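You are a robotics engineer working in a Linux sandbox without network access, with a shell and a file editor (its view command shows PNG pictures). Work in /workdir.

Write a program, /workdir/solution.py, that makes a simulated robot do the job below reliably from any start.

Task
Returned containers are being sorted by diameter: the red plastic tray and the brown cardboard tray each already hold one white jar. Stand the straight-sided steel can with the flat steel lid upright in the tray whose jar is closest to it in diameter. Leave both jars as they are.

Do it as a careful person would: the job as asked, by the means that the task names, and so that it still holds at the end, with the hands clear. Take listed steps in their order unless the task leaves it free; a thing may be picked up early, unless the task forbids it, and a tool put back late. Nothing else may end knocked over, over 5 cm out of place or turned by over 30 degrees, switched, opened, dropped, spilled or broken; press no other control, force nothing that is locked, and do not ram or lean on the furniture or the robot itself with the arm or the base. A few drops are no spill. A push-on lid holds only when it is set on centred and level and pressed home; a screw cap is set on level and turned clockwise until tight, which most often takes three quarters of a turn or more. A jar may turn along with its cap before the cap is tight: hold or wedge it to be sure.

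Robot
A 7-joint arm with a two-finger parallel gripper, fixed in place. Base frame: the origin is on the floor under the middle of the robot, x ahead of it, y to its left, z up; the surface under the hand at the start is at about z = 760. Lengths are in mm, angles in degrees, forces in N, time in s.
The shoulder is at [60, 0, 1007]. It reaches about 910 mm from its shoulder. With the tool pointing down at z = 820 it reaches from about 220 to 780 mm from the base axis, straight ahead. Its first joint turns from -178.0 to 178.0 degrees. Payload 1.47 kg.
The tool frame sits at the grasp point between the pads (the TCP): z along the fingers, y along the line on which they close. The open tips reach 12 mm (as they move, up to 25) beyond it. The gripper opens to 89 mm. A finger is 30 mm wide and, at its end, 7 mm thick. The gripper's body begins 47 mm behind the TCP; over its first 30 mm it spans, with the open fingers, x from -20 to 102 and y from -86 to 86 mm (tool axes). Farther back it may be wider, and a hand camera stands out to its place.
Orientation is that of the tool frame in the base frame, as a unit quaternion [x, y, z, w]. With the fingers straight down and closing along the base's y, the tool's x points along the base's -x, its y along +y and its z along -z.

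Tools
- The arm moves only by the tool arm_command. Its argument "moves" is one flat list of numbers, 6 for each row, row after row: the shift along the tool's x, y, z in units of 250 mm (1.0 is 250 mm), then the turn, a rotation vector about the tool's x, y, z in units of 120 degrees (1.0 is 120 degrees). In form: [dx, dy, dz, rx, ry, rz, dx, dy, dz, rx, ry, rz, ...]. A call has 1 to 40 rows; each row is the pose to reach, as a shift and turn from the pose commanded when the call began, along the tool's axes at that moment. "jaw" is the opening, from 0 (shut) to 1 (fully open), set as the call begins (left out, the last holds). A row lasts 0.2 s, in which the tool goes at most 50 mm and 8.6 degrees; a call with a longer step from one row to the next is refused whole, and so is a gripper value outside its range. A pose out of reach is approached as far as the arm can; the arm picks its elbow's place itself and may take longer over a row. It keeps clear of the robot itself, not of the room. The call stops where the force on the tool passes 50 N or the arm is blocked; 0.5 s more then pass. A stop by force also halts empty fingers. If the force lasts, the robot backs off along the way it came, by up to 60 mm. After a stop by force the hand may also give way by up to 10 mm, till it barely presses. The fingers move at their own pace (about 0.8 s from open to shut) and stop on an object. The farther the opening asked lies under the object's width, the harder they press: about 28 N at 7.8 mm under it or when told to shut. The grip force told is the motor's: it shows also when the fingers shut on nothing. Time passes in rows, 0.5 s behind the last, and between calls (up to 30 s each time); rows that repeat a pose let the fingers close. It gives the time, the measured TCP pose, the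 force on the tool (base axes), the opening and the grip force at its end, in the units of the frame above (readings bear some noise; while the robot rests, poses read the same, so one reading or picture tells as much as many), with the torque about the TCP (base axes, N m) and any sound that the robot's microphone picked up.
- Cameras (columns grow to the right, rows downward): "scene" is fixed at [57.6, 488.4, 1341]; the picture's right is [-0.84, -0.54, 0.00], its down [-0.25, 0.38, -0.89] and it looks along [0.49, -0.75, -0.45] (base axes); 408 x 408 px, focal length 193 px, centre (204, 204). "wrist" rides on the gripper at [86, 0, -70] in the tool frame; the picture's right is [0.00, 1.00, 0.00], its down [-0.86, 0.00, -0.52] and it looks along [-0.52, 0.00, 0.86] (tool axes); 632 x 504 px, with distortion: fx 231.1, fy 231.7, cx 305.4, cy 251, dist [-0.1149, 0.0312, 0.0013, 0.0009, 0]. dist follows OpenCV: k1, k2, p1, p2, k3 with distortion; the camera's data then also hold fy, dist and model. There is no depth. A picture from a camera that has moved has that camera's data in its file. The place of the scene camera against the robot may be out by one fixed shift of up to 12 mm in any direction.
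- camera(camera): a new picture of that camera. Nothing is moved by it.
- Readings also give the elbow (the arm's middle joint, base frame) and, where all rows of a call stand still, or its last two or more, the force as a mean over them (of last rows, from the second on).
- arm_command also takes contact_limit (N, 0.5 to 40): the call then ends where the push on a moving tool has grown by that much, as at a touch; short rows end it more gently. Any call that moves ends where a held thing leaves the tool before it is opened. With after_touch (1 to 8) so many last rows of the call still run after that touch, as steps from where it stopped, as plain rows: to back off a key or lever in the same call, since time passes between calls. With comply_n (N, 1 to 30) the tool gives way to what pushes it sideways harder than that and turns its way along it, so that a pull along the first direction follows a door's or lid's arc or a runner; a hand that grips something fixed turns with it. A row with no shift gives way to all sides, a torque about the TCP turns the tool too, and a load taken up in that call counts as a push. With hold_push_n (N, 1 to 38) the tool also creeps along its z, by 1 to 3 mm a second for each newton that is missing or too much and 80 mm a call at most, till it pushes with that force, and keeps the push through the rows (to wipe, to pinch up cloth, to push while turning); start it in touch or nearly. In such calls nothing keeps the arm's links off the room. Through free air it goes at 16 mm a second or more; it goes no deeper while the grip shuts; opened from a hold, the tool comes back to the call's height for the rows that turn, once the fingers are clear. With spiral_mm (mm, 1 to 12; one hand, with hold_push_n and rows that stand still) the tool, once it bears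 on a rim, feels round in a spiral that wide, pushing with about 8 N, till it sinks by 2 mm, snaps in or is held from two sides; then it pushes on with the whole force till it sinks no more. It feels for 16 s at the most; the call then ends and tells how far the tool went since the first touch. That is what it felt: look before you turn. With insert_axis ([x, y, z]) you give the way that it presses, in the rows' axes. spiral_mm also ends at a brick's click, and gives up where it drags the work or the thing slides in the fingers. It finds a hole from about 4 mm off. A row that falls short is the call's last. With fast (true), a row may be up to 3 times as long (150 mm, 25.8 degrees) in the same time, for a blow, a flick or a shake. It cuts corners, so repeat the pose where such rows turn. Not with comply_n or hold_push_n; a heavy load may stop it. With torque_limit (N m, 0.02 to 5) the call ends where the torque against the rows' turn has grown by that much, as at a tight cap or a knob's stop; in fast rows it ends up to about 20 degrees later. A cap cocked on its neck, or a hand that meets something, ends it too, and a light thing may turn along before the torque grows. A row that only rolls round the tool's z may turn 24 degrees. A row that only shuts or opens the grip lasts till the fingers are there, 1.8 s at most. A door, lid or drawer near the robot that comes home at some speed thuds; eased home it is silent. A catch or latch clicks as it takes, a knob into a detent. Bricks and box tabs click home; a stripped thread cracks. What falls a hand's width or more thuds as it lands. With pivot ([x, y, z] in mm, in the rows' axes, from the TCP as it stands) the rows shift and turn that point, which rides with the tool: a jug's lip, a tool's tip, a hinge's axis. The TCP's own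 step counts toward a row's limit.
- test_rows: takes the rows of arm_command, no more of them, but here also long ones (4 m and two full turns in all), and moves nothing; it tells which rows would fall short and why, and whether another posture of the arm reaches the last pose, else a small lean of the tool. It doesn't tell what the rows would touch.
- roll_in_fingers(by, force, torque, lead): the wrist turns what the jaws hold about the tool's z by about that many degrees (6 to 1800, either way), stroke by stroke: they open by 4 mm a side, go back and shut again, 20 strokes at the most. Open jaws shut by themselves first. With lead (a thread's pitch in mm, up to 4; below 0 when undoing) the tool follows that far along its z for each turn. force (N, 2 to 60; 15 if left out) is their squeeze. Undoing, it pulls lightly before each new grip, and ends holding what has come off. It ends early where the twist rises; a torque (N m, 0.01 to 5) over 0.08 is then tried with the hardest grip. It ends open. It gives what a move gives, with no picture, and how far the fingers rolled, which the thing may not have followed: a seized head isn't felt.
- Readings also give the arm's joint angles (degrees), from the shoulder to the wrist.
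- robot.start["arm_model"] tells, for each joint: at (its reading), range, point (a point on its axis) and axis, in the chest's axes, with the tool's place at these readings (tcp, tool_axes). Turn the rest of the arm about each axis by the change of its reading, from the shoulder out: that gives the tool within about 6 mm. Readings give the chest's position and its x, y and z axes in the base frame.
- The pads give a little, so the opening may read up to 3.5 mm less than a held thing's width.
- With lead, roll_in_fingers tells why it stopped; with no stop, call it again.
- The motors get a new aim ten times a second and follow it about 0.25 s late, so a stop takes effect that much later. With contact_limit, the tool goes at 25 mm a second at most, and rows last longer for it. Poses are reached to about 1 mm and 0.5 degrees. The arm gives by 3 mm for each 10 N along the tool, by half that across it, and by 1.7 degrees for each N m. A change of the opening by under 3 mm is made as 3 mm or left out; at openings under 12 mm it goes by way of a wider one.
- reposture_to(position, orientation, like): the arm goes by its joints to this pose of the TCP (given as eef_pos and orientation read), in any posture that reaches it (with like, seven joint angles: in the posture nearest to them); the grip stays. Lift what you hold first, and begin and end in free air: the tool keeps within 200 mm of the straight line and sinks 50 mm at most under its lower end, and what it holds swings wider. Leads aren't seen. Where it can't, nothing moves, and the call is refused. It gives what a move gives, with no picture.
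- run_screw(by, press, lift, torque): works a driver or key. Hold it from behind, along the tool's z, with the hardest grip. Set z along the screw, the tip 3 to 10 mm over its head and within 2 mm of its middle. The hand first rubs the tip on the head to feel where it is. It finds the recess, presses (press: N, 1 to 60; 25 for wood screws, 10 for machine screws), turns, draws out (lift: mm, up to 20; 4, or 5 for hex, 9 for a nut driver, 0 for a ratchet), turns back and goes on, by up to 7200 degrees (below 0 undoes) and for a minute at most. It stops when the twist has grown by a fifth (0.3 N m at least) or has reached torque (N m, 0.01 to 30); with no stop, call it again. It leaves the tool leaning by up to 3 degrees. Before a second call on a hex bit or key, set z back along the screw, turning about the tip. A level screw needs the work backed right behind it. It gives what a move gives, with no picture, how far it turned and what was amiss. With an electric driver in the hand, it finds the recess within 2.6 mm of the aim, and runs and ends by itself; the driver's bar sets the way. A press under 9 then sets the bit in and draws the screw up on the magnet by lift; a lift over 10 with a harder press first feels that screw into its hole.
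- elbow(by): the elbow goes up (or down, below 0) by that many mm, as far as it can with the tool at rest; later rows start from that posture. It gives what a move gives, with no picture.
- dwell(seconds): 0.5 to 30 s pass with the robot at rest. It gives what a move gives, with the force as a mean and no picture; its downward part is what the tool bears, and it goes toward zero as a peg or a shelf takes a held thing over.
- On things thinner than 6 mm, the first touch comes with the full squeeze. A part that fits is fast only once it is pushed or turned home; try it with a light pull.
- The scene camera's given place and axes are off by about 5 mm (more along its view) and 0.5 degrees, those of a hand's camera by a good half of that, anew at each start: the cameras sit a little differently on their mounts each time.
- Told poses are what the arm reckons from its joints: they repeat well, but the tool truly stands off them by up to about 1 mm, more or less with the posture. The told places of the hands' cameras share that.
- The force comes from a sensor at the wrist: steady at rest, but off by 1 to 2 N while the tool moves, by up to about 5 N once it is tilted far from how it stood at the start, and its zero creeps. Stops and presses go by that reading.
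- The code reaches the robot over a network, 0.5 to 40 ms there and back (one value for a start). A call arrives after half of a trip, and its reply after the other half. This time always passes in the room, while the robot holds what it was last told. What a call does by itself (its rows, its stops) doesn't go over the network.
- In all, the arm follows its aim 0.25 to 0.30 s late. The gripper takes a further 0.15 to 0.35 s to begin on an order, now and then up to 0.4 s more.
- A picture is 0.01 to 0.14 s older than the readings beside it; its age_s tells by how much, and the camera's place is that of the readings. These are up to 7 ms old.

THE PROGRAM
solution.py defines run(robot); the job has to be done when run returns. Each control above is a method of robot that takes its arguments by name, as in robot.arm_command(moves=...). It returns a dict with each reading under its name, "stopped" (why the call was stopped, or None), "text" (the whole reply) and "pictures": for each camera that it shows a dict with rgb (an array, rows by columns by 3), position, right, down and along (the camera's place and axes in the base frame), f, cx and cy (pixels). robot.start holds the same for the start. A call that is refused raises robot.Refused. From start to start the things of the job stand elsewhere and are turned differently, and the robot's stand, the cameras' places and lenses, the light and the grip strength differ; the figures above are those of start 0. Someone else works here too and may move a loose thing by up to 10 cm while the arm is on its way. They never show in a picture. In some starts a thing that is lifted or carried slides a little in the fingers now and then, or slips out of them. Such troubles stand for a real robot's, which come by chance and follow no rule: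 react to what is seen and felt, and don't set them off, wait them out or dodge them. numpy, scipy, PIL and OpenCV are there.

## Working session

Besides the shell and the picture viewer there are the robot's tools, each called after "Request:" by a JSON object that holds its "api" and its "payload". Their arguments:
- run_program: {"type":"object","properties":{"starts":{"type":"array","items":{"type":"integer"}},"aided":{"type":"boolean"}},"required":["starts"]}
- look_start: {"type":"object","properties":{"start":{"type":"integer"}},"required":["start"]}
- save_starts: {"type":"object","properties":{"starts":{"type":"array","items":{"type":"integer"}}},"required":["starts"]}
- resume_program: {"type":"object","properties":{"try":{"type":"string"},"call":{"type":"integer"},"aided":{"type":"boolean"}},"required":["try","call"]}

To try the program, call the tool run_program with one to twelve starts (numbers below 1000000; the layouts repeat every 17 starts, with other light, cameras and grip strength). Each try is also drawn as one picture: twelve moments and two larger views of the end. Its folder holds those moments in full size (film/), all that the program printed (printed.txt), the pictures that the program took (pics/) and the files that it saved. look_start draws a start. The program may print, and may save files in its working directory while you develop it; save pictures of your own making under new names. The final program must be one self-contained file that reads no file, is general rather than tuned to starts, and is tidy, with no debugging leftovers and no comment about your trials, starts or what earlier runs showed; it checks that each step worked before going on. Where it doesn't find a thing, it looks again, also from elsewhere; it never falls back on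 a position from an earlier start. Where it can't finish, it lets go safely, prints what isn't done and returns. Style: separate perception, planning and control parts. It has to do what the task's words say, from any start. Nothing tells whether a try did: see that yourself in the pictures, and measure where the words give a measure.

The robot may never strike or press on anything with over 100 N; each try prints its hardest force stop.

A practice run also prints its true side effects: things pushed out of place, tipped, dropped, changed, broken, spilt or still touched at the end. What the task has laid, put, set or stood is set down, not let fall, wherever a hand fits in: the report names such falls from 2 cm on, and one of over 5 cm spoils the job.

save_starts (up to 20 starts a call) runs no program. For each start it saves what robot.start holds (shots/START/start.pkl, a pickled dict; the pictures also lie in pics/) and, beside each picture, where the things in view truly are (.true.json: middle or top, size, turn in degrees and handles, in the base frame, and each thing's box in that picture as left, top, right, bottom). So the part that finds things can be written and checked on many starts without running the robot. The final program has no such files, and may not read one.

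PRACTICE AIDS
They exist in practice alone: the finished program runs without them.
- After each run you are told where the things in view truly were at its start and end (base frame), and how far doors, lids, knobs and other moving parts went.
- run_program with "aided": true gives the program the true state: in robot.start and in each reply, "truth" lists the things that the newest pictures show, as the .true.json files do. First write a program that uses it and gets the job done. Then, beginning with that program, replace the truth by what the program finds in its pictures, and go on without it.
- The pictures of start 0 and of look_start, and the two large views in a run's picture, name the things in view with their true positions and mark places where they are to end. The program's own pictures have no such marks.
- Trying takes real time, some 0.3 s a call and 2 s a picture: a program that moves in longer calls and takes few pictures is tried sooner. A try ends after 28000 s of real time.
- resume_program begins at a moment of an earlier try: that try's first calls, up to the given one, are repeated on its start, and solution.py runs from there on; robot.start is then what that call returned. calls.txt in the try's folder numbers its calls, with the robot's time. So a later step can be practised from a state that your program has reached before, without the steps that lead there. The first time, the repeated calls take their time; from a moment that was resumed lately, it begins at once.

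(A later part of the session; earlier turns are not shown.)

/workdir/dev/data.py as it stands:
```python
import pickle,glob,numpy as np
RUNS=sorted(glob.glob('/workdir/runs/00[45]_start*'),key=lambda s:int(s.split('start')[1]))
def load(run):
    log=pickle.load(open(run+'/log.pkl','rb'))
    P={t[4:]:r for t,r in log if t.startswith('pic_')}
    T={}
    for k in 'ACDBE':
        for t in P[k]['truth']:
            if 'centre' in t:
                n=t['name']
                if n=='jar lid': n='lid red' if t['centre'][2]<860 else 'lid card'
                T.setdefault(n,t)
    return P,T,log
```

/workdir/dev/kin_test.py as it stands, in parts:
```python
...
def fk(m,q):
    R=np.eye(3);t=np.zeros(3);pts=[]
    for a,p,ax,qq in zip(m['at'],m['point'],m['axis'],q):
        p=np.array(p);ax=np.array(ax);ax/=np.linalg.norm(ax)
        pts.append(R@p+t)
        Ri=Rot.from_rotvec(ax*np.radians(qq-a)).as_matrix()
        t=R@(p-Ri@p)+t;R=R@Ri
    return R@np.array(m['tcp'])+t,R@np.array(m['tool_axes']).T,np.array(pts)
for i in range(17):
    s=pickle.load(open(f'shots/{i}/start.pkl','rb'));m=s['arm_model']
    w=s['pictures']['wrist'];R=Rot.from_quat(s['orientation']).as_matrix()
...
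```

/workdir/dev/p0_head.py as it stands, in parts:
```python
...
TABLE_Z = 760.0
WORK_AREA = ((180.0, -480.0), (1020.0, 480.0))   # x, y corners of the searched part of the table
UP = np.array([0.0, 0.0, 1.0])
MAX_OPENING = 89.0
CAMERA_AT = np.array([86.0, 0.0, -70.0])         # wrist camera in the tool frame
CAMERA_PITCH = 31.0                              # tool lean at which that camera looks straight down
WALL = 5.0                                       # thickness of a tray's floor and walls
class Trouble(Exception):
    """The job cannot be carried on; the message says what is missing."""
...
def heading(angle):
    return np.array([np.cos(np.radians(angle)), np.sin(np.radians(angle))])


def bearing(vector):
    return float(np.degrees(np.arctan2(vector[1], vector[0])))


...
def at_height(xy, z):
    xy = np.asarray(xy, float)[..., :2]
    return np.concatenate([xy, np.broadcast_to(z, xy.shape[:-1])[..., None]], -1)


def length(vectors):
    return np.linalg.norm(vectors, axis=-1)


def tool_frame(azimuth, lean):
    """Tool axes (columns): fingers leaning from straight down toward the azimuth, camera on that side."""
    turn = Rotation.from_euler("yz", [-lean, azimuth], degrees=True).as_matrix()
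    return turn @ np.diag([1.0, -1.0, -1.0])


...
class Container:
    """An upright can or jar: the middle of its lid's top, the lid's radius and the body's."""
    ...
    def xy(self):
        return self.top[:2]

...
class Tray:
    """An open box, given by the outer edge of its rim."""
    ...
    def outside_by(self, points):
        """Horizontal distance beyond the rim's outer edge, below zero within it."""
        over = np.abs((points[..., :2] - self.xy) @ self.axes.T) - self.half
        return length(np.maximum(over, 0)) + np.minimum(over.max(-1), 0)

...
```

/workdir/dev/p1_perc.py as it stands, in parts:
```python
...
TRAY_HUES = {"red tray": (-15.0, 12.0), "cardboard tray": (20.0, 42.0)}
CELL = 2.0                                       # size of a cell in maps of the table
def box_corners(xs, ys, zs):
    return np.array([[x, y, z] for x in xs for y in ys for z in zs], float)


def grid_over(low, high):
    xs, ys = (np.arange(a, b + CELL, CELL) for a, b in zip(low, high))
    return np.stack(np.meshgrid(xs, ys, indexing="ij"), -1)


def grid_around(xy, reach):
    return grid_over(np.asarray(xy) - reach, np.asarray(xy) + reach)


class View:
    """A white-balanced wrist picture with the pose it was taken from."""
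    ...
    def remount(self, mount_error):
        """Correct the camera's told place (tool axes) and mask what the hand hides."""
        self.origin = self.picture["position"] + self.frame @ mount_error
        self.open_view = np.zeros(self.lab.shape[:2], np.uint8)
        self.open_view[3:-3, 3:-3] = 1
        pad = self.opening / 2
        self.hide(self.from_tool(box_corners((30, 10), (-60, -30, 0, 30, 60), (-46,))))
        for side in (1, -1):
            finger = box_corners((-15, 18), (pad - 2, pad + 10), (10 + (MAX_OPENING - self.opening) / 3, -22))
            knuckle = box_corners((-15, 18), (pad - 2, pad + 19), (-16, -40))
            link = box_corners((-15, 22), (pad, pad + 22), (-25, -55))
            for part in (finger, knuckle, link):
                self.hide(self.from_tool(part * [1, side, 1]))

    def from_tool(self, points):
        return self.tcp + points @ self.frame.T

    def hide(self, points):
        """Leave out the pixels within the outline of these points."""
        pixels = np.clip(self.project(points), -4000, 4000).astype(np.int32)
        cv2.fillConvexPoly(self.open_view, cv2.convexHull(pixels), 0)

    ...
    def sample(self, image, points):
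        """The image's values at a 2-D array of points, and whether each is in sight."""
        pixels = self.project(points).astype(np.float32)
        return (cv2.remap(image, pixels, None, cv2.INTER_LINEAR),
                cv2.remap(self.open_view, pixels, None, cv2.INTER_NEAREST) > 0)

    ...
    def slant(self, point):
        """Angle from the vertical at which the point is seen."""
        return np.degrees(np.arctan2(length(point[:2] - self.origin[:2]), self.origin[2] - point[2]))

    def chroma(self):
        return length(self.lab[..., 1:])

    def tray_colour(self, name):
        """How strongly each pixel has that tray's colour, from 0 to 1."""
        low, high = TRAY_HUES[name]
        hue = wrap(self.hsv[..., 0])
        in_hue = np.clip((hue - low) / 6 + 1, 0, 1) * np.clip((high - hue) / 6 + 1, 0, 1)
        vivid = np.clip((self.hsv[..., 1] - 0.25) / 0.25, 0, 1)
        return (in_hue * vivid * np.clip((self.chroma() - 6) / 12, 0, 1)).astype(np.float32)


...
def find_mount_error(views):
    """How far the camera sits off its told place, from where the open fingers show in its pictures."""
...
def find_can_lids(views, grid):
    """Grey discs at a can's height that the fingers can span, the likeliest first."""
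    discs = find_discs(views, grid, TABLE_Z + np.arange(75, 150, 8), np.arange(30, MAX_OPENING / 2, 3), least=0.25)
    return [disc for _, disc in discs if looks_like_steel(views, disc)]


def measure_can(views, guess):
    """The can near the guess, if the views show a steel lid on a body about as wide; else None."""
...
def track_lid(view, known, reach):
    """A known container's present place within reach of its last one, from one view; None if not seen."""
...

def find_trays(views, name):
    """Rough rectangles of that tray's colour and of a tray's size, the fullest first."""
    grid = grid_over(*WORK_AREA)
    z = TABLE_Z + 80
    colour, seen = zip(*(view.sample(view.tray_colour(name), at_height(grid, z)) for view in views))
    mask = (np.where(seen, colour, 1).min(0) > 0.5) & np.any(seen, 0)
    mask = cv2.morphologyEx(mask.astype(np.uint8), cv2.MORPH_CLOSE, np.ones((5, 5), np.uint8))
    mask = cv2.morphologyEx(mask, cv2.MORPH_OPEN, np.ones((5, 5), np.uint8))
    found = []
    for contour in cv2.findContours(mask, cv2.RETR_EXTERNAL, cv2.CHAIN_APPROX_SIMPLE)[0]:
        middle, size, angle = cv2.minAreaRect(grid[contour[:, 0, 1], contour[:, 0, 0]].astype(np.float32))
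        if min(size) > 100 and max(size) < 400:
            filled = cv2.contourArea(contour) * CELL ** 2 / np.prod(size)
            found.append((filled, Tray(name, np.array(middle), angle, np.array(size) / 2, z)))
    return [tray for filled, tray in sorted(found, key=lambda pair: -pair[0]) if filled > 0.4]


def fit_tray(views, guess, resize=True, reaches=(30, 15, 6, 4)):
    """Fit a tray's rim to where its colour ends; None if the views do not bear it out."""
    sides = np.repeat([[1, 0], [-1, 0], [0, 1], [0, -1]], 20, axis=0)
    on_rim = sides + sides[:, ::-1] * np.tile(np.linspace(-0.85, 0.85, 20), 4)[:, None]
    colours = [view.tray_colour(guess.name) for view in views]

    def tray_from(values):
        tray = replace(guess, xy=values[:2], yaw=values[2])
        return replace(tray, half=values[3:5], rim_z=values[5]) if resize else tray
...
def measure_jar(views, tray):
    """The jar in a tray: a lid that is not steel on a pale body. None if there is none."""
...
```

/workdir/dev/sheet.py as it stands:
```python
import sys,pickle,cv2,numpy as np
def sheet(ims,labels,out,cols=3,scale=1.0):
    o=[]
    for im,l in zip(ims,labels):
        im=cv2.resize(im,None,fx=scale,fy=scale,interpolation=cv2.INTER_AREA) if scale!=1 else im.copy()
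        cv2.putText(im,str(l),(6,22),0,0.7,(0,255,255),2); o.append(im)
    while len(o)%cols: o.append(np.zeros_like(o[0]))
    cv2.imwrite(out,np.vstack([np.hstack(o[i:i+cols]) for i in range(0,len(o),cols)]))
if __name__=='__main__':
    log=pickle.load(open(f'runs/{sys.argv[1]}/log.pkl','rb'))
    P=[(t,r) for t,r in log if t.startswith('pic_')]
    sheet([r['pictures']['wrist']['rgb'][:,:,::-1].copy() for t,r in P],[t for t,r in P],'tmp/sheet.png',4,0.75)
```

View /workdir/tmp/sheet.png

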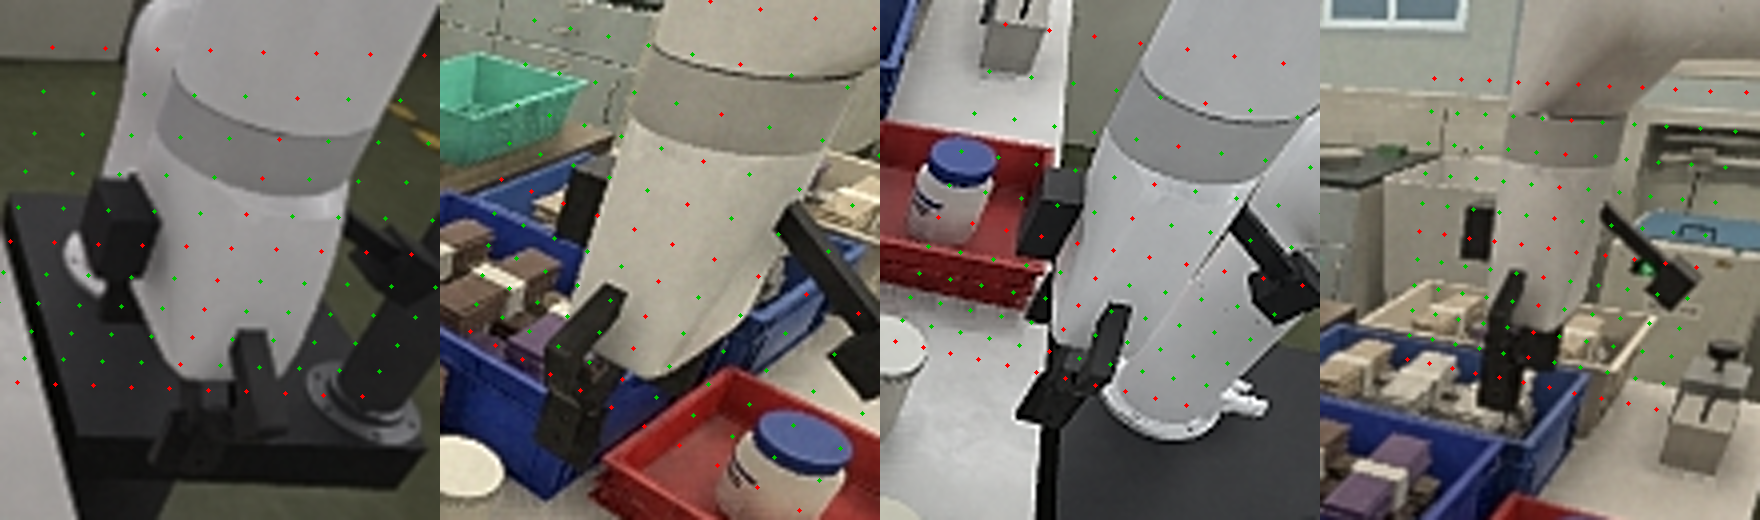

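```bash
cd /workdir/dev; python3 - <<'E'
s=open('p1_perc.py').read()
a=s.index("        pad = self.opening / 2\n        self.hide("); b=s.index("    def from_tool")
s=s[:a]+'''        pad, tip = self.opening / 2, 10 + (MAX_OPENING - self.opening) / 3
        self.hide(self.from_tool(box_corners((23, -20), (-60, -40, 0, 40, 60), (-45, -70))))
        finger = box_corners((-15, 18), (pad - 2, pad + 10), (tip, -22))
        knuckle = box_corners((-12, 18), (pad - 2, pad + 16), (-18, -36))
        link = box_corners((-12, 20), (pad, pad + 20), (-30, -70))
        for part in (finger, knuckle, link):
            for side in (1, -1):
                self.hide(self.from_tool(part * [1, side, 1]))

'''+s[b:]
s=s.replace("np.clip((self.chroma() - 6) / 12, 0, 1)","np.clip((self.chroma() - 6) / 8, 0, 1)")
a=s.index("def find_trays"); b=s.index("def fit_tray")
s=s[:a]+'''def find_trays(view, name):
    """Rough rectangles of that tray's colour and of a tray's size, the fullest first."""
    grid = grid_over(*WORK_AREA)
    z = TABLE_Z + 80
    colour, seen = view.sample(view.tray_colour(name), at_height(grid, z))
    mask = cv2.morphologyEx(((colour > 0.5) & seen).astype(np.uint8), cv2.MORPH_CLOSE, np.ones((3, 3)))
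    mask = cv2.morphologyEx(mask, cv2.MORPH_OPEN, np.ones((3, 3)))
    found = []
    for contour in cv2.findContours(mask, cv2.RETR_EXTERNAL, cv2.CHAIN_APPROX_SIMPLE)[0]:
        middle, size, angle = cv2.minAreaRect(grid[contour[:, 0, 1], contour[:, 0, 0]].astype(np.float32))
        area = cv2.contourArea(contour) * CELL ** 2
        if min(size) > 100 and max(size) < 400 and area > 0.4 * np.prod(size):
            found.append((area, Tray(name, np.array(middle), angle, np.array(size) / 2, z)))
    return [tray for _, tray in sorted(found, key=lambda pair: -pair[0])]


'''+s[b:]
s+='''def measure_tray(views, guess):
    """The tray near the guess with its jar, from views of which the first is from above; else None."""
    near = [t for t in find_trays(views[0], guess.name) if length(t.xy - guess.xy) < 200]
    tray = fit_tray(views, near[0]) if near else None
    if tray is None or not 25 < tray.rim_z - TABLE_Z < 160:
        return None
    tray.jar = measure_jar(views, tray)
    return tray if tray.jar is not None else None


def track_tray(view, known):
    """The present places of a known tray and its jar, from one view; None if either is not seen."""
    tray = fit_tray([view], known, resize=False, reaches=(20, 8, 4))
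    jar = track_lid(view, known.jar, 25) if tray is not None else None
    return replace(tray, jar=jar) if jar is not None else None


def clutter_map(views, can):
    """A function that gives, for points near the can, the distance to anything that is not bare table."""
    grid = grid_around(can.xy, 260)
    bare = np.zeros(grid.shape[:2], bool)
    for view in reversed(views):
        lab, seen = view.sample(view.lab, at_height(grid, TABLE_Z))
        bare[seen] = ((length(lab[..., 1:]) < 7) & (lab[..., 0] > 35))[seen]
    bare |= length(grid - can.xy) < can.lid_radius + 5
    bare = cv2.morphologyEx(bare.astype(np.uint8), cv2.MORPH_CLOSE, np.ones((3, 3)))
    bare = cv2.morphologyEx(bare, cv2.MORPH_OPEN, np.ones((15, 15)))
    distance = cv2.distanceTransform(bare, cv2.DIST_L2, 3) * CELL

    def room_at(points):
        cells = np.clip(np.rint((points[..., :2] - grid[0, 0]) / CELL), 0, len(grid) - 1).astype(int)
        return distance[cells[..., 0], cells[..., 1]]

    return room_at


'''
open('p1_perc.py','w').write(s)
E
cat > p2_plan.py <<'E'
# ------------------------------------------------------------------ planning

MAST_XY = np.array([-100.0, 165.0])              # the post on the robot's stand
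PASS_OVER = 28.0                                 # gap under the carried can
HAND_GAP = 6.0                                   # least gap between the hand and a tray or jar


def hand_outline():
    """Points on the open hand, its camera and its plug box (tool frame)."""
    pad = MAX_OPENING / 2
    half = np.vstack([box_corners((-15, 0, 16), (pad, pad + 9), (12, -5, -22)),
                      box_corners((-13, 15), (pad + 17,), (-22, -35)),
                      box_corners((-20, 20), (0, 30, 60, 86), (-47, -77)),
                      box_corners((-38, 38), (0, 30), (-100, -150)),
                      box_corners((-66, -54, -42), (0, 15), (-85, -125)),
                      box_corners((70, 102), (0, 25), (-47, -77))])
    return np.vstack([half, half * [1, -1, 1]])


HAND = hand_outline()


@dataclass
class Pose:
    tcp: np.ndarray
    azimuth: float
    lean: float

    @property
    def frame(self):
        return tool_frame(self.azimuth, self.lean)

    def at(self, xy=None, z=None):
        return replace(self, tcp=at_height(self.tcp if xy is None else xy, self.tcp[2] if z is None else z))

    def raised(self, by):
        return self.at(z=self.tcp[2] + by)


class Reach:
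    """What the arm can reach with its elbow up, from the link lengths of its model."""

    def __init__(self, start):
        model = start["arm_model"]
        points = np.array(model["point"], float)
        tool_z = np.array(model["tool_axes"][2], float)
        last_link = np.array(model["tcp"]) - points[5]
        self.shoulder = np.array(start["chest position"]) + points[1]
        self.upper_arm, self.forearm = length(points[3] - points[1]), length(points[5] - points[3])
        self.hand = last_link @ tool_z
        self.hand_offset = length(last_link - self.hand * tool_z)

    def wrist(self, pose):
        """The wrist's place from the shoulder."""
        tool_z = pose.frame[:, 2]
        behind = pose.tcp - self.hand * tool_z - self.shoulder
        across = behind - (behind @ tool_z) * tool_z
        return behind - self.hand_offset * across / max(length(across), 1e-6)

    def spare(self, pose):
        """How much farther the arm could stretch; below zero also where it would be cramped."""
        wrist = self.wrist(pose)
        span = length(wrist)
        spare = self.upper_arm + self.forearm - span
        if spare < 0:
            return spare
        fold = np.arccos((span ** 2 + self.upper_arm ** 2 - self.forearm ** 2) / (2 * span * self.upper_arm))
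        rise = np.arctan2(wrist[2], length(wrist[:2])) + fold
        elbow = self.shoulder[:2] + self.upper_arm * np.cos(rise) * heading(bearing(wrist))
        cramped = (span < 290 or length(wrist[:2]) < 140 or length(elbow - MAST_XY) < 130
                   or abs(bearing(wrist)) > 100 or abs(bearing(wrist) - pose.azimuth) > 140)
        return -1.0 if cramped else spare

    def posture(self, pose):
        """Joint angles of the plain elbow-up kind, roughly at that pose."""
        turn = bearing(self.wrist(pose))
        return [turn, -20.0, 0.0, 120.0, 0.0, 60.0, turn - pose.azimuth]

    def bearing_of(self, xy):
        return bearing(xy[:2] - self.shoulder[:2])


def plan_view(reach, camera, target):
    """A pose that brings the camera to that place, or near it, with the target clear of the fingers."""
    best_way = tool_frame(0, CAMERA_PITCH - 5).T @ -UP
    radial = reach.bearing_of(camera)
    options = []
    for shift in (0, -30, 30, -60, 60, -100, 100, -160):
        place = camera + at_height(shift * heading(radial), 0.0)
        sight = (target - place) / length(target - place)
        for turn in (0, -30, 30, -60, 60, -90, 90):
            for lean in (0, 15, CAMERA_PITCH, 45):
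                frame = tool_frame(radial + turn, lean)
                pose = Pose(place - frame @ CAMERA_AT, radial + turn, lean)
                way = frame.T @ sight
                off_middle = np.degrees(np.arccos(np.clip(way @ best_way, -1, 1)))
                toward_hand = max(np.degrees(np.arctan2(-way[0], way[2])) - CAMERA_PITCH, 0)
                options.append((0.5 * off_middle + toward_hand + 0.1 * abs(turn) + 0.5 * abs(shift), pose))
    return next((pose for _, pose in sorted(options, key=lambda pair: pair[0]) if reach.spare(pose) > 8), None)


def choose_tray(trays, can):
    return min(trays, key=lambda tray: abs(tray.jar.radius - can.radius))


def room_for(can, tray, spots):
    """The gap that the can would have all round at these spots of the tray."""
    to_jar = length(spots - tray.jar.xy) - tray.jar.outer_radius
    return np.minimum(-tray.outside_by(spots) - WALL, to_jar) - can.outer_radius


def carry_height(tray, hang):
    """The height of the TCP at which a can whose foot hangs that far under it passes over rim and jar."""
    return max(tray.rim_z, tray.jar.top[2]) + PASS_OVER + hang


def plan_placing(reach, can, tray, leans=range(0, 51, 5), depths=(21, 15, 9)):
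    """The pose at which the can stands in the tray, and how deep under the lid's top to grip it.

    The hand leans away from the robot where the spot lies beyond its straight-down reach.
    """
    spots = grid_around(tray.xy, tray.half.max()).reshape(-1, 2)
    room = room_for(can, tray, spots)
    band = np.rint(length(spots - reach.shoulder[:2]) / 4)
    roomiest = [np.flatnonzero(band == b)[room[band == b].argmax()] for b in np.unique(band[room > 3])]
    options = []
    for index in roomiest:
        for depth in depths:
            for lean in leans:
                for turn in (0, -10, 10, -20, 20, -30, 30, -45, 45):
                    merit = min(room[index], 34) + 0.3 * depth - 0.2 * lean - 0.03 * abs(turn)
                    options.append((merit, spots[index], depth, lean, turn))
    best, best_merit = None, -np.inf
    for merit, spot, depth, lean, turn in sorted(options, key=lambda option: -option[0]):
        if merit < best_merit:
            break
        hang = can.top[2] - TABLE_Z - depth
        pose = Pose(at_height(spot, TABLE_Z + WALL + hang), reach.bearing_of(spot) + turn, lean)
        spare = min(reach.spare(pose), reach.spare(pose.at(z=carry_height(tray, hang))))
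        if spare < 2:
            continue
        gap = tray.distance(pose.tcp + HAND @ pose.frame.T).min()
        merit -= max(10 - spare, 0) + max(16 - gap, 0)
        if gap >= HAND_GAP and merit > best_merit:
            best, best_merit = (pose, depth), merit
    return best


def plan_grasp(reach, can, depth, lean, trays, room_at):
    """The pose round the lid with that lean, from the side where the hand has the most room."""
    options = []
    radial = reach.bearing_of(can.xy)
    for turn in range(-130, 131, 10):
        pose = Pose(can.top - depth * UP, radial + turn, lean)
        if min(reach.spare(pose), reach.spare(pose.raised(150))) < 5:
            continue
        hand = pose.tcp + HAND @ pose.frame.T
        gap = min(tray.distance(hand).min() for tray in trays)
        lowness = np.maximum(TABLE_Z + 165 - hand[:, 2], 0)
        crowding = np.sum(lowness * np.maximum(1 - room_at(hand) / 15, 0)) / lowness.sum()
        if gap >= HAND_GAP / 2:
            options.append((400 * crowding + 10 * max(20 - gap, 0) + 0.3 * abs(turn), pose))
    return min(options, key=lambda pair: pair[0])[1] if options else None


E
cat > p3_ctrl.py <<'E'
# ------------------------------------------------------------------- control

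SAFE_Z = 1060.0                                  # TCP height at which the empty hand may swing round


class Setback(Exception):
    """A step did not work; the job can be taken up again after a new look."""


class Arm:
    """Moves the hand and takes pictures with it."""

    def __init__(self, robot):
        self.robot = robot
        self.reach = Reach(robot.start)
        self.reading = robot.start
        self.mount_error = np.zeros(3)

    @property
    def tcp(self):
        return np.array(self.reading["eef_pos"], float)

    @property
    def frame(self):
        return Rotation.from_quat(self.reading["orientation"]).as_matrix()

    @property
    def pose(self):
        x = self.frame[:, 0]
        return Pose(self.tcp, bearing(x), float(np.degrees(np.arcsin(x[2]))))

    @property
    def opening(self):
        return self.reading["gripper_width"]

    def is_at(self, pose, within=4.0):
        turn = Rotation.from_matrix(self.frame.T @ pose.frame).magnitude()
        return length(self.tcp - pose.tcp) < within and np.degrees(turn) < 3

    def _send(self, tcps, frames, **options):
        """Run through these poses, one to a row; tells whether the call was stopped."""
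        rows = [np.append(self.frame.T @ (tcp - self.tcp) / 250,
                          Rotation.from_matrix(self.frame.T @ frame).as_rotvec(degrees=True) / 120)
                for tcp, frame in zip(tcps, frames)]
        self.reading = self.robot.arm_command(moves=np.ravel(rows).tolist(), **options)
        return self.reading["stopped"] is not None

    def move(self, goal, step=40.0, **options):
        """Go straight to the goal, by that many mm a row; tells whether the move was stopped."""
        start = self.pose
        turn = np.hypot(goal.azimuth - start.azimuth, goal.lean - start.lean)
        rows = int(max(length(goal.tcp - start.tcp) / step, turn / 7)) + 1
        shares = np.arange(1, rows + 1) / rows
        for part in np.array_split(shares, -(-rows // 40)):
            tcps = [start.tcp + s * (goal.tcp - start.tcp) for s in part]
            frames = [tool_frame(start.azimuth + s * (goal.azimuth - start.azimuth),
                                 start.lean + s * (goal.lean - start.lean)) for s in part]
            if self._send(tcps, frames, **options):
                return True
        return False

    def rise_to(self, z, step=30.0):
        """Go straight up, if the hand is lower than that."""
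        rows = int((z - self.tcp[2]) / step) + 1
        if z > self.tcp[2] + 2:
            self._send(np.linspace(self.tcp, at_height(self.tcp, z), rows + 1)[1:], [self.frame] * rows)

    def reposture(self, goal):
        """Swing the empty hand to the goal by the joints, into the plain elbow-up posture."""
        self.rise_to(SAFE_Z)
        high = goal.at(z=max(goal.tcp[2], SAFE_Z))
        self.reading = self.robot.reposture_to(
            position=high.tcp.tolist(), orientation=Rotation.from_matrix(high.frame).as_quat().tolist(),
            like=self.reach.posture(high))

    def travel(self, goal):
        """Bring the empty hand to a pose in free air."""
        self.rise_to(min(goal.tcp[2], 970.0))
        self.move(goal)
        if not self.is_at(goal, within=10):
            try:
                self.reposture(goal)
            except self.robot.Refused as refusal:
                raise Setback(f"the arm cannot get to {goal.tcp.round()}") from refusal
            self.move(goal)
        if not self.is_at(goal, within=10):
            raise Setback(f"the arm did not get to {goal.tcp.round()}")

    def set_jaw(self, jaw):
        self._send([self.tcp], [self.frame], jaw=jaw)

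    def look(self):
        picture = self.robot.camera(camera="wrist")["pictures"]["wrist"]
        return View(picture, self.tcp, self.frame, self.opening, self.mount_error)

    def look_from(self, camera, target):
        pose = plan_view(self.reach, np.asarray(camera, float), np.asarray(target, float))
        if pose is None:
            raise Setback(f"the camera cannot be brought near {np.round(camera)}")
        self.travel(pose)
        return self.look()

    def look_round(self, point, height, swing=0.0):
        """A view from over the point, and a slanted one from either side."""
        radial = self.reach.bearing_of(point)
        over = point + at_height(-25 * heading(radial), height)
        side = at_height(0.6 * height * heading(radial + swing + 90), 0.0)
        right, middle, left = (self.look_from(over + k * side, point) for k in (-1, 0, 1))
        return [middle, right, left]


E
cat > p4_job.py <<'E'
# ----------------------------------------------------------------------- job

SURVEY_Z = 1220.0
FIRST_SURVEY = ((440.0, 130.0), (440.0, -110.0), (690.0, 20.0))
WIDER_SURVEY = ((650.0, -280.0), (780.0, 0.0), (650.0, 280.0), (380.0, 300.0))
ATTEMPTS = 6


class Job:
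    def __init__(self, robot):
        self.arm = Arm(robot)
        self.trays = {}
        self.can = None
        self.room_at = None
        self.picked_at = None

    def do(self):
        views = self.first_look()
        problem = None
        for _ in range(ATTEMPTS):
            try:
                for name in TRAY_HUES:
                    if name not in self.trays:
                        self.trays[name] = self.find_tray(name, views)
                self.find_can(views)
                tray = choose_tray(self.trays.values(), self.can)
                if not self.stands_in(tray):
                    self.transfer(tray)
                    self.check_result(tray)
                self.arm.rise_to(SAFE_Z - 60)
                jars = ", ".join(f"{2 * t.jar.radius:.0f} mm in the {t.name}" for t in self.trays.values())
                print(f"Done: the can ({2 * self.can.radius:.0f} mm) stands in the {tray.name}; jars: {jars}.")
                return
            except Setback as setback:
                problem = setback
                print(f"Looking again: {setback}.")
                self.let_go_safely()
                views = None
        raise Trouble(problem)

    # finding things

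    def survey(self, places):
        return [self.arm.look_from([x, y, SURVEY_Z], [x, y, TABLE_Z]) for x, y in places]

    def surveys(self, views):
        """Overviews of the table, as they are needed: those at hand, new ones, then from elsewhere."""
        if views is not None:
            yield views
        yield self.survey(FIRST_SURVEY)
        yield self.survey(WIDER_SURVEY)

    def first_look(self):
        """Survey the table, and learn from these pictures how the camera sits on the hand."""
        arm = self.arm
        if arm.opening < MAX_OPENING - 3:
            arm.set_jaw(1.0)
        x, y = FIRST_SURVEY[0]
        arm.reposture(plan_view(arm.reach, np.array([x, y, SURVEY_Z]), np.array([x, y, TABLE_Z])))
        views = []
        for places in (FIRST_SURVEY, WIDER_SURVEY):
            views += self.survey(places)
            error = find_mount_error(views)
            if error is not None:
                arm.mount_error = error
                break
        for view in views:
            view.remount(arm.mount_error)
        return views

    def find_tray(self, name, views):
        for overview in self.surveys(views):
            guesses = sorted(((view.slant(at_height(t.xy, t.rim_z)), t) for view in overview
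                              for t in find_trays(view, name)), key=lambda pair: pair[0])
            for swing, (_, guess) in zip((0, 35), guesses):
                tray = measure_tray(self.arm.look_round(at_height(guess.xy, guess.rim_z), 290, swing), guess)
                if tray is not None:
                    return tray
        raise Setback(f"the {name} with its jar is not found")

    def find_can(self, views):
        if self.can is not None and self.inspect_can(self.can):
            return
        for overview in self.surveys(views):
            for guess in find_can_lids(overview, grid_over(*WORK_AREA))[:3]:
                if self.inspect_can(guess):
                    return
        raise Setback("the can is not found standing")

    def inspect_can(self, guess):
        views = self.arm.look_round(guess.top, 230)
        can = measure_can(views, guess)
        if can is not None:
            self.can, self.room_at = can, clutter_map(views, can)
        return can is not None

    def stands_in(self, tray):
        return tray.outside_by(self.can.xy) < -self.can.radius + WALL

    # moving the can

    def transfer(self, tray):
        reach = self.arm.reach
        placing = plan_placing(reach, self.can, tray)
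        if placing is None:
            raise Trouble(f"no free spot in the {tray.name} can be reached")
        spot, depth = placing
        grasp = plan_grasp(reach, self.can, depth, spot.lean, self.trays.values(), self.room_at)
        if grasp is None:
            raise Trouble("the hand has no room round the can")
        self.pick(grasp, depth)
        self.place(self.carry(tray, spot, depth))

    def pick(self, grasp, depth):
        arm = self.arm
        arm.travel(grasp.at(z=self.can.top[2] + 120))
        for height, reach in ((45, 130), (None, 20)):
            can = track_lid(arm.look(), self.can, reach)
            if can is None:
                raise Setback("the can is no longer under the hand")
            moved, self.can = length(can.xy - self.can.xy), can
            if moved > 12:
                raise Setback("the can has been moved")
            grasp = grasp.at(can.xy)
            if height is not None and arm.move(grasp.at(z=can.top[2] + height), step=25):
                raise Setback("the hand met something over the can")
        if not arm.is_at(grasp.at(z=arm.tcp[2]), within=1.5):
            arm.move(grasp.at(z=arm.tcp[2]))
        if arm.move(grasp, step=8, contact_limit=6) or not arm.is_at(grasp):
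            raise Setback("the fingers did not get round the lid")
        arm.set_jaw(0.0)
        if not self.holding():
            arm.set_jaw(1.0)
            raise Setback("the fingers did not close on the lid")
        self.picked_at = arm.pose

    def holding(self):
        return abs(self.arm.opening - 2 * self.can.lid_radius) < 10 and self.arm.reading["gripper_force"] > 8

    def move_can(self, goal, step=30.0):
        stopped = self.arm.move(goal, step)
        if not self.holding():
            self.can.top[:2] = self.arm.tcp[:2]
            raise Setback("the can slipped from the fingers")
        if stopped or not self.arm.is_at(goal, within=6):
            raise Setback("the way with the can was blocked")

    def carry(self, tray, spot, depth):
        """Bring the can over its spot, checking tray and jar on the way; gives the pose to set it down at."""
        arm = self.arm
        hang = arm.tcp[2] - TABLE_Z
        z = carry_height(tray, hang)
        self.move_can(arm.pose.at(z=z), step=25)
        back = 190 * spot.lean / 35
        self.move_can(spot.at(tray.xy - back * heading(spot.azimuth), z + 15))
        view = arm.look()
        self.move_can(spot.at(z=z))
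        arm.look()
        return spot

    def place(self, spot):
        arm = self.arm
        touched = arm.move(spot.raised(-10), step=5, contact_limit=4)
        if not self.holding():
            raise Setback("the can slipped from the fingers")
        if not touched or arm.tcp[2] > spot.tcp[2] + 20:
            raise Setback("the can did not come down on the tray's floor")
        self.release()

    def release(self):
        arm = self.arm
        arm.set_jaw(1.0)
        self.can.top[:2], self.picked_at = arm.tcp[:2], None
        arm.rise_to(self.can.top[2] + 100, step=20)

    def check_result(self, tray):
        if not self.inspect_can(self.can) or not self.stands_in(tray):
            raise Setback(f"the can is not seen standing in the {tray.name}")

    def let_go_safely(self):
        """Put the can back where it was taken from, if it is in the hand, and lift the open hand clear."""
        arm = self.arm
        if self.picked_at is not None and self.holding():
            z = max(carry_height(tray, self.picked_at.tcp[2] - TABLE_Z) for tray in self.trays.values())
            arm.rise_to(z)
            arm.move(self.picked_at.at(z=z), step=30)
            arm.move(self.picked_at.raised(-8), step=5, contact_limit=4)
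            self.release()
        self.picked_at = None
        if arm.opening < MAX_OPENING - 3:
            arm.set_jaw(1.0)
        arm.rise_to(SAFE_Z - 60)


def run(robot):
    job = Job(robot)
    try:
        job.do()
    except (Trouble, Setback, robot.Refused) as problem:
        job.let_go_safely()
        print(f"Not done: the can is not known to stand in its tray ({problem}).")
E
cat > devlog.py <<'E'


_final_run = run
def run(robot):
    import pickle, sys
    log = []; f = open('dev.txt', 'w')
    class Proxy:
        Refused = robot.Refused; start = robot.start; last = robot.start
        def __getattr__(s, name):
            def call(**kw):
                st = []; fr = sys._getframe(1)
                while fr and fr.f_code.co_name != 'run': st.append(fr.f_code.co_name); fr = fr.f_back
                tag = '<'.join(n for n in st if n not in ('_send', '<genexpr>', 'do', 'transfer'))
                if 'HOOK' in globals(): kw = HOOK(s, robot, name, tag, kw) or kw
                r = getattr(robot, name)(**kw)
                if name == 'camera':
                    r['reading'] = s.last; log.append((tag, r)); print('PIC', sum('reading' in x for _, x in log) - 1, tag, file=f, flush=True)
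                else:
                    s.last = r; log.append((tag, r))
                    print(tag, r['t'], r['eef_pos'], [round(a) for a in r['joint angles']], 'F', r['ft_force'], 'w', r['gripper_width'], r['gripper_force'], r['stopped'], [l for l in r['text'].split('\n') if 'sound' in l or 'heard' in l], file=f, flush=True)
                return r
            return call
    try: _final_run(Proxy())
    finally: pickle.dump(log, open('log.pkl', 'wb'))
E
cat > build.sh <<'E'
#!/bin/bash
cd /workdir/dev; cat p0_head.py p1_perc.py p2_plan.py p3_ctrl.py p4_job.py > final.py; cat final.py "$@" > ../solution.py; python3 -m py_compile ../solution.py
E
chmod +x build.sh; ./build.sh devlog.py
cat > ev.py <<'E'
import time
from final import *
from data import *
np.set_printoptions(precision=1,suppress=True,linewidth=190)
def mk(r,e=np.zeros(3)):
    rd=r['reading']; return View(r['pictures']['wrist'],np.array(rd['eef_pos']),Rotation.from_quat(rd['orientation']).as_matrix(),rd['gripper_width'],e)
def views(P):
    e=find_mount_error([mk(P[k]) for k in 'ACD'])
    return {k:mk(P[k],e) for k in P},e
def truth(start): return pickle.load(open('/workdir/dev/truth.pkl','rb'))[start%17]
E
cat > t2.py <<'E'
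from ev import *
TR={int(r.split('start')[1])%17:load(r)[1] for r in RUNS}; pickle.dump(TR,open('truth.pkl','wb'))
R=Reach(pickle.load(open('../shots/0/start.pkl','rb'))); print(vars(R))
for i in range(17):
    T=TR[i]; c=lambda n:np.array(T[n]['centre'][:2])
    tray=Tray('c',c('card tray'),T['card tray']['yaw'],np.array([79,129.]),860,Container(np.r_[c('reagent jar'),881],32,36))
    can=Container(np.r_[c('spare wash pot'),873],39.5,36); t0=time.time()
    pose,d=plan_placing(R,can,tray); g=plan_grasp(R,can,d,pose.lean,[tray],lambda p:np.full(len(p),99))
    print(i,pose.tcp,round(pose.azimuth),pose.lean,d,'room',room_for(can,tray,pose.tcp[:2]).round(),'gap',tray.distance(pose.tcp+HAND@pose.frame.T).min().round(),'spare',R.spare(pose.at(z=carry_height(tray,113-d))).round(),'grasp',round(g.azimuth),round(time.time()-t0,1))
E
python3 t2.py
```

```text
{'shoulder': array([  60.1,    0.1, 1007.1]), 'upper_arm': np.float64(297.65505203171), 'forearm': np.float64(351.2068621197485), 'hand': np.float64(246.84002), 'hand_offset': np.float64(75.98755822696432)}
0 [697. 105. 857.] 9 0 21 room 34.0 gap 18.0 spare 31.0 grasp 22 0.0
1 [749.  14. 857.] 1 5 21 room 34.0 gap 19.0 spare 13.0 grasp -22 0.0
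2 [699.  64. 857.] 6 0 21 room 34.0 gap 18.0 spare 34.0 grasp 26 0.0
3 [876.  99. 863.] 7 35 15 room 34.0 gap 14.0 spare 11.0 grasp -87 0.1
4 [597. 110. 857.] 12 0 21 room 34.0 gap 18.0 spare 119.0 grasp 22 0.0Traceback (most recent call last):
  File "/workdir/dev/t2.py", line 9, in <module>
    print(i,pose.tcp,round(pose.azimuth),pose.lean,d,'room',room_for(can,tray,pose.tcp[:2]).round(),'gap',tray.distance(pose.tcp+HAND@pose.frame.T).min().round(),'spare',R.spare(pose.at(z=carry_height(tray,113-d))).round(),'grasp',round(g.azimuth),round(time.time()-t0,1))
                                                                                                                                                                                                                                             ^^^^^^^^^
AttributeError: 'NoneType' object has no attribute 'azimuth'
```

```bash
cd /workdir/dev; python3 - <<'E'
s=open('p2_plan.py').read()
a=s.index("    def spare("); b=s.index("    def posture")
s=s[:a]+'''    def strain(self, pose):
        """Zero for an easy pose, more as the arm gets stretched or cramped, infinite where it cannot go."""
        wrist = self.wrist(pose)
        span, turn = length(wrist), bearing(wrist)
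        spare = self.upper_arm + self.forearm - span
        if spare < 2 or span < 150 or abs(turn) > 100 or abs(turn - pose.azimuth) > 140:
            return np.inf
        fold = np.arccos((span ** 2 + self.upper_arm ** 2 - self.forearm ** 2) / (2 * span * self.upper_arm))
        rise = np.arctan2(wrist[2], length(wrist[:2])) + fold
        elbow = self.shoulder[:2] + self.upper_arm * np.cos(rise) * heading(turn)
        from_mast, from_axis = length(elbow - MAST_XY), length(wrist[:2])
        if from_mast < 115 or from_axis < 100:
            return np.inf
        return (max(10 - spare, 0) + 0.02 * max(260 - span, 0)
                + 0.1 * max(150 - from_mast, 0) + 0.1 * max(160 - from_axis, 0))

'''+s[b:]
s=s.replace('''                options.append((0.5 * off_middle + toward_hand + 0.1 * abs(turn) + 0.5 * abs(shift), pose))
    return next((pose for _, pose in sorted(options, key=lambda pair: pair[0]) if reach.spare(pose) > 8), None)
''','''                cost = 0.5 * off_middle + toward_hand + 0.1 * abs(turn) + 0.5 * abs(shift)
                options.append((cost + 3 * reach.strain(pose), pose))
    return cheapest(options)[1]
''')
s=s.replace('''def plan_view(''','''def cheapest(options):
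    """The (cost, choice) of least cost; (inf, None) if there is none that can be done."""
    return min([(np.inf, None)] + options, key=lambda option: option[0])


def plan_view(''')
a=s.index("def plan_placing")
s=s[:a]+'''def plan_placing(reach, can, tray, lean, hang):
    """The cost and the pose at which the can, held with that lean, stands in the tray clear of everything."""
    spots = grid_around(tray.xy, tray.half.max()).reshape(-1, 2)
    room = room_for(can, tray, spots)
    band = np.rint(length(spots - reach.shoulder[:2]) / 4)
    roomiest = [np.flatnonzero(band == b)[room[band == b].argmax()] for b in np.unique(band[room > 3])]
    best = (np.inf, None)
    for index in sorted(roomiest, key=lambda i: -room[i]):
        tightness = max(34 - room[index], 0)
        if tightness >= best[0]:
            break
        for turn in (0, -10, 10, -20, 20, -30, 30, -45, 45):
            pose = Pose(at_height(spots[index], TABLE_Z + WALL + hang), reach.bearing_of(spots[index]) + turn, lean)
            strain = max(reach.strain(pose), reach.strain(pose.at(z=carry_height(tray, hang))))
            gap = tray.distance(pose.tcp + HAND @ pose.frame.T).min() if strain < np.inf else 0
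            if gap >= HAND_GAP:
                best = cheapest([best, (tightness + strain + max(16 - gap, 0) + 0.03 * abs(turn), pose)])
    return best


def plan_grasp(reach, can, trays, room_at, lean, depth):
    """The cost and the pose round the lid with that lean, from the side where the hand has the most room."""
    options = []
    for turn in range(-130, 131, 10):
        pose = Pose(can.top - depth * UP, reach.bearing_of(can.xy) + turn, lean)
        hand = pose.tcp + HAND @ pose.frame.T
        gap = min(tray.distance(hand).min() for tray in trays)
        lowness = np.maximum(TABLE_Z + 165 - hand[:, 2], 0)
        crowding = np.sum(lowness * np.maximum(1 - room_at(hand) / 15, 0)) / lowness.sum()
        if gap >= HAND_GAP / 2:
            strain = max(reach.strain(pose), reach.strain(pose.raised(150)))
            options.append((strain + 40 * crowding + max(20 - gap, 0) + 0.03 * abs(turn), pose))
    return cheapest(options)


def plan_transfer(reach, can, tray, trays, room_at):
    """The poses to pick and to place the can, or None.

    Both have the same lean, so that the can stays upright; leaning lets the hand reach farther.
    """
    options = []
    for lean in range(0, 51, 5):
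        for depth in (21, 15, 9):
            place_cost, spot = plan_placing(reach, can, tray, lean, can.top[2] - depth - TABLE_Z)
            if spot is not None:
                grasp_cost, grasp = plan_grasp(reach, can, trays, room_at, lean, depth)
                options.append((place_cost + grasp_cost + 0.2 * lean - 0.4 * depth, (grasp, spot)))
    return cheapest(options)[1]


'''
open('p2_plan.py','w').write(s)
s=open('p4_job.py').read()
a=s.index("        reach = self.arm.reach\n        placing"); b=s.index("    def pick(")
s=s[:a]+'''        plan = plan_transfer(self.arm.reach, self.can, tray, list(self.trays.values()), self.room_at)
        if plan is None:
            raise Trouble(f"there is no clear way to take the can to a free spot in the {tray.name}")
        grasp, spot = plan
        self.pick(grasp)
        self.place(self.carry(tray, spot))

'''+s[b:]
s=s.replace("def pick(self, grasp, depth)","def pick(self, grasp)").replace("def carry(self, tray, spot, depth)","def carry(self, tray, spot)")
open('p4_job.py','w').write(s)
s=open('t2.py').read()
a=s.index("    pose,d=")
s=s[:a]+'''    g,pose=plan_transfer(R,can,tray,[tray],lambda p:np.full(len(p),99)); d=873-g.tcp[2]
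    print(i,pose.tcp,round(pose.azimuth),pose.lean,d,'room',room_for(can,tray,pose.tcp[:2]).round(),'gap',tray.distance(pose.tcp+HAND@pose.frame.T).min().round(),'strain',round(R.strain(pose.at(z=carry_height(tray,113-d)))),'grasp',round(g.azimuth),round(R.strain(g)),round(time.time()-t0,1))
'''
open('t2.py','w').write(s)
E
./build.sh devlog.py; python3 t2.py
```

```text
{'shoulder': array([  60.1,    0.1, 1007.1]), 'upper_arm': np.float64(297.65505203171), 'forearm': np.float64(351.2068621197485), 'hand': np.float64(246.84002), 'hand_offset': np.float64(75.98755822696432)}
0 [703. 105. 857.] 9 0 21.0 room 34.0 gap 18.0 strain 0 grasp 22 0 0.3
1 [749.  14. 857.] 1 5 21.0 room 34.0 gap 19.0 strain 0 grasp 8 0 0.4
2 [699.  64. 857.] 6 0 21.0 room 34.0 gap 18.0 strain 0 grasp 26 0 0.3
3 [876.  99. 863.] 7 35 15.0 room 34.0 gap 14.0 strain 0 grasp -67 0 0.5
4 [597. 110. 857.] 12 0 21.0 room 34.0 gap 18.0 strain 0 grasp 22 0 0.3
5 [666.  99. 857.] 9 0 21.0 room 34.0 gap 20.0 strain 0 grasp 27 1 0.3
6 [734. 133. 857.] 11 5 21.0 room 34.0 gap 18.0 strain 0 grasp 8 0 0.4
7 [699.  64. 857.] 6 0 21.0 room 34.0 gap 18.0 strain 0 grasp 13 0 0.3
8 [697. 178. 857.] 16 0 21.0 room 34.0 gap 18.0 strain 0 grasp 13 0 0.3
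9 [742.  97. 857.] 8 5 21.0 room 34.0 gap 18.0 strain 0 grasp 38 1 0.4
10 [739.  67. 857.] 6 5 21.0 room 34.0 gap 20.0 strain 0 grasp -55 1 0.4
11 [724.  78. 857.] 7 0 21.0 room 33.0 gap 19.0 strain 1 grasp 15 1 0.3
12 [889. 166. 869.] 11 40 9.0 room 33.0 gap 11.0 strain 6 grasp -56 0 0.6
13 [818.  77. 857.] 6 20 21.0 room 34.0 gap 17.0 strain 0 grasp -73 1 0.5
14 [699.  14. 857.] 1 0 21.0 room 34.0 gap 19.0 strain 0 grasp -12 6 0.3
15 [600.  44. 857.] 5 0 21.0 room 34.0 gap 20.0 strain 0 grasp 13 0 0.3
16 [699.  14. 857.] 1 0 21.0 room 34.0 gap 19.0 strain 0 grasp 7 0 0.3
```

Request:
{"api": "run_program", "payload": {"starts": [100,114]}}

```text
start 100: the program ran to its end; ended at 85 s after 45 calls; force stops 0; side effects: none; picture: runs/006_start100/film.png
truly, at the start (base frame, mm): spare wash pot middle [375.0, 75.0, 815.0], turned -42.0 degrees; taped weight middle [350.0, 330.0, 844.0], turned 143.0 degrees; pot lid middle [375.0, 75.0, 866.0], turned -42.0 degrees; glass sheet middle [350.0, 378.0, 772.0], turned 92.0 degrees; glass sheet middle [350.0, 370.0, 764.0], turned 92.0 degrees; taped weight middle [690.0, 300.0, 836.0], turned 144.0 degrees; jar lid middle [718.0, 65.0, 873.0], turned 98.0 degrees; glass sheet middle [690.0, 340.0, 764.0], turned 92.0 degrees
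truly, at the end (base frame, mm): spare wash pot middle [598.0, 46.0, 819.0], turned -50.0 degrees; card tray top [649.0, 51.0, 764.0], turned 98.0 degrees; pot lid middle [598.0, 46.0, 870.0], turned -50.0 degrees; jar lid middle [718.0, 65.0, 873.0], turned 98.0 degrees; card tray middle [649.0, 51.0, 810.0], turned 98.0 degrees; reagent jar middle [718.0, 65.0, 820.0], turned 98.0 degrees; taped weight middle [690.0, 300.0, 836.0], turned 144.0 degrees; webbing bundle middle [690.0, -157.0, 824.0], turned 179.0 degrees; webbing bundle middle [579.0, -230.0, 864.0], turned 92.0 degrees; glass sheet middle [690.0, 340.0, 764.0], turned 92.0 degrees; webbing bundle middle [690.0, -230.0, 864.0], turned 91.0 degrees; taped weight middle [350.0, 330.0, 844.0], turned 143.0 degrees; webbing bundle middle [690.0, -230.0, 824.0], turned -179.0 degrees; sample crate middle [690.0, -230.0, 822.0], turned 90.0 degrees; webbing bundle middle [801.0, -230.0, 864.0], turned 89.0 degrees
Done: the can (72 mm) stands in the cardboard tray; jars: 90 mm in the red tray, 72 mm in the cardboard tray.

start 114: the program ran to its end; ended at 239 s after 137 calls; force stops 0; side effects: none; picture: runs/006_start114/film.png
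truly, at the start (base frame, mm): spare wash pot middle [297.0, 162.0, 815.0], turned -118.0 degrees; card tray top [850.0, 163.0, 764.0], turned -86.0 degrees; jar lid middle [340.0, -150.0, 853.0], turned 90.0 degrees; webbing bundle middle [579.0, -130.0, 864.0], turned 92.0 degrees; trim jar middle [340.0, -150.0, 810.0], turned 90.0 degrees; reject tray middle [340.0, -150.0, 790.0], turned 90.0 degrees; webbing bundle middle [579.0, -130.0, 784.0], turned 90.0 degrees; webbing bundle middle [690.0, -130.0, 864.0], turned 91.0 degrees; webbing bundle middle [549.0, -435.0, 864.0], turned 88.0 degrees; webbing bundle middle [690.0, -203.0, 824.0], turned 178.0 degrees; webbing bundle middle [690.0, -130.0, 824.0], turned -179.0 degrees; sample crate middle [690.0, -130.0, 822.0], turned 90.0 degrees; webbing bundle middle [690.0, -57.0, 824.0], turned 179.0 degrees; webbing bundle middle [660.0, -365.0, 824.0], turned 179.0 degrees; webbing bundle middle [690.0, -130.0, 784.0], turned 92.0 degrees; webbing bundle middle [549.0, -435.0, 784.0], turned 92.0 degrees
truly, at the end (base frame, mm): spare wash pot middle [891.0, 168.0, 819.0], turned 129.0 degrees; card tray top [850.0, 163.0, 764.0], turned -86.0 degrees; jar lid middle [781.0, 153.0, 873.0], turned -86.0 degrees; pot lid middle [891.0, 168.0, 870.0], turned 129.0 degrees; reagent jar middle [781.0, 153.0, 820.0], turned -86.0 degrees; taped weight middle [690.0, 400.0, 836.0], turned 144.0 degrees; card tray middle [850.0, 163.0, 810.0], turned -86.0 degrees; glass sheet middle [690.0, 440.0, 764.0], turned 92.0 degrees; webbing bundle middle [690.0, -57.0, 824.0], turned 179.0 degrees; steel ruler middle [1100.0, 480.0, 811.0], turned 90.0 degrees; webbing bundle middle [801.0, -130.0, 864.0],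 turned 89.0 degrees; webbing bundle middle [690.0, -130.0, 864.0], turned 91.0 degrees
Looking again: the can is not found standing.
Done: the can (73 mm) stands in the cardboard tray; jars: 91 mm in the red tray, 72 mm in the cardboard tray.
```

```bash
cd /workdir; ls runs | tail -3; cat > dev/show.py <<'E'
import sys,pickle,numpy as np
from sheet import sheet
log=pickle.load(open(f'/workdir/runs/{sys.argv[1]}/log.pkl','rb'))
P=[(t,r) for t,r in log if 'reading' in r]
idx=eval(sys.argv[2]) if len(sys.argv)>2 else range(len(P))
idx=[i for i in idx if i<len(P)]
sheet([P[i][1]['pictures']['wrist']['rgb'][:,:,::-1].copy() for i in idx],idx,'/workdir/tmp/sheet.png',int(sys.argv[3]) if len(sys.argv)>3 else 5,float(sys.argv[4]) if len(sys.argv)>4 else 0.5)
E
grep PIC runs/006_start114/dev.txt | cut -d' ' -f2,3 | sed 's/look<look_from<//; s/look_round<//' | awk '{if($2!=p){printf "%s %s; ",$1,$2}; p=$2}'; cd dev; python3 show.py 006_start114 "range(0,20)"
```

```text
005_start33
006_start100
006_start114
0 survey<first_look; 3 find_tray; 9 inspect_can<find_can; 18 survey<surveys<find_can; 21 inspect_can<find_can; 30 survey<surveys<find_can; 34 inspect_can<find_can; 43 survey<surveys<find_can; 46 inspect_can<find_can; 55 look<pick; 57 look<carry; 59 inspect_can<check_result; 
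```

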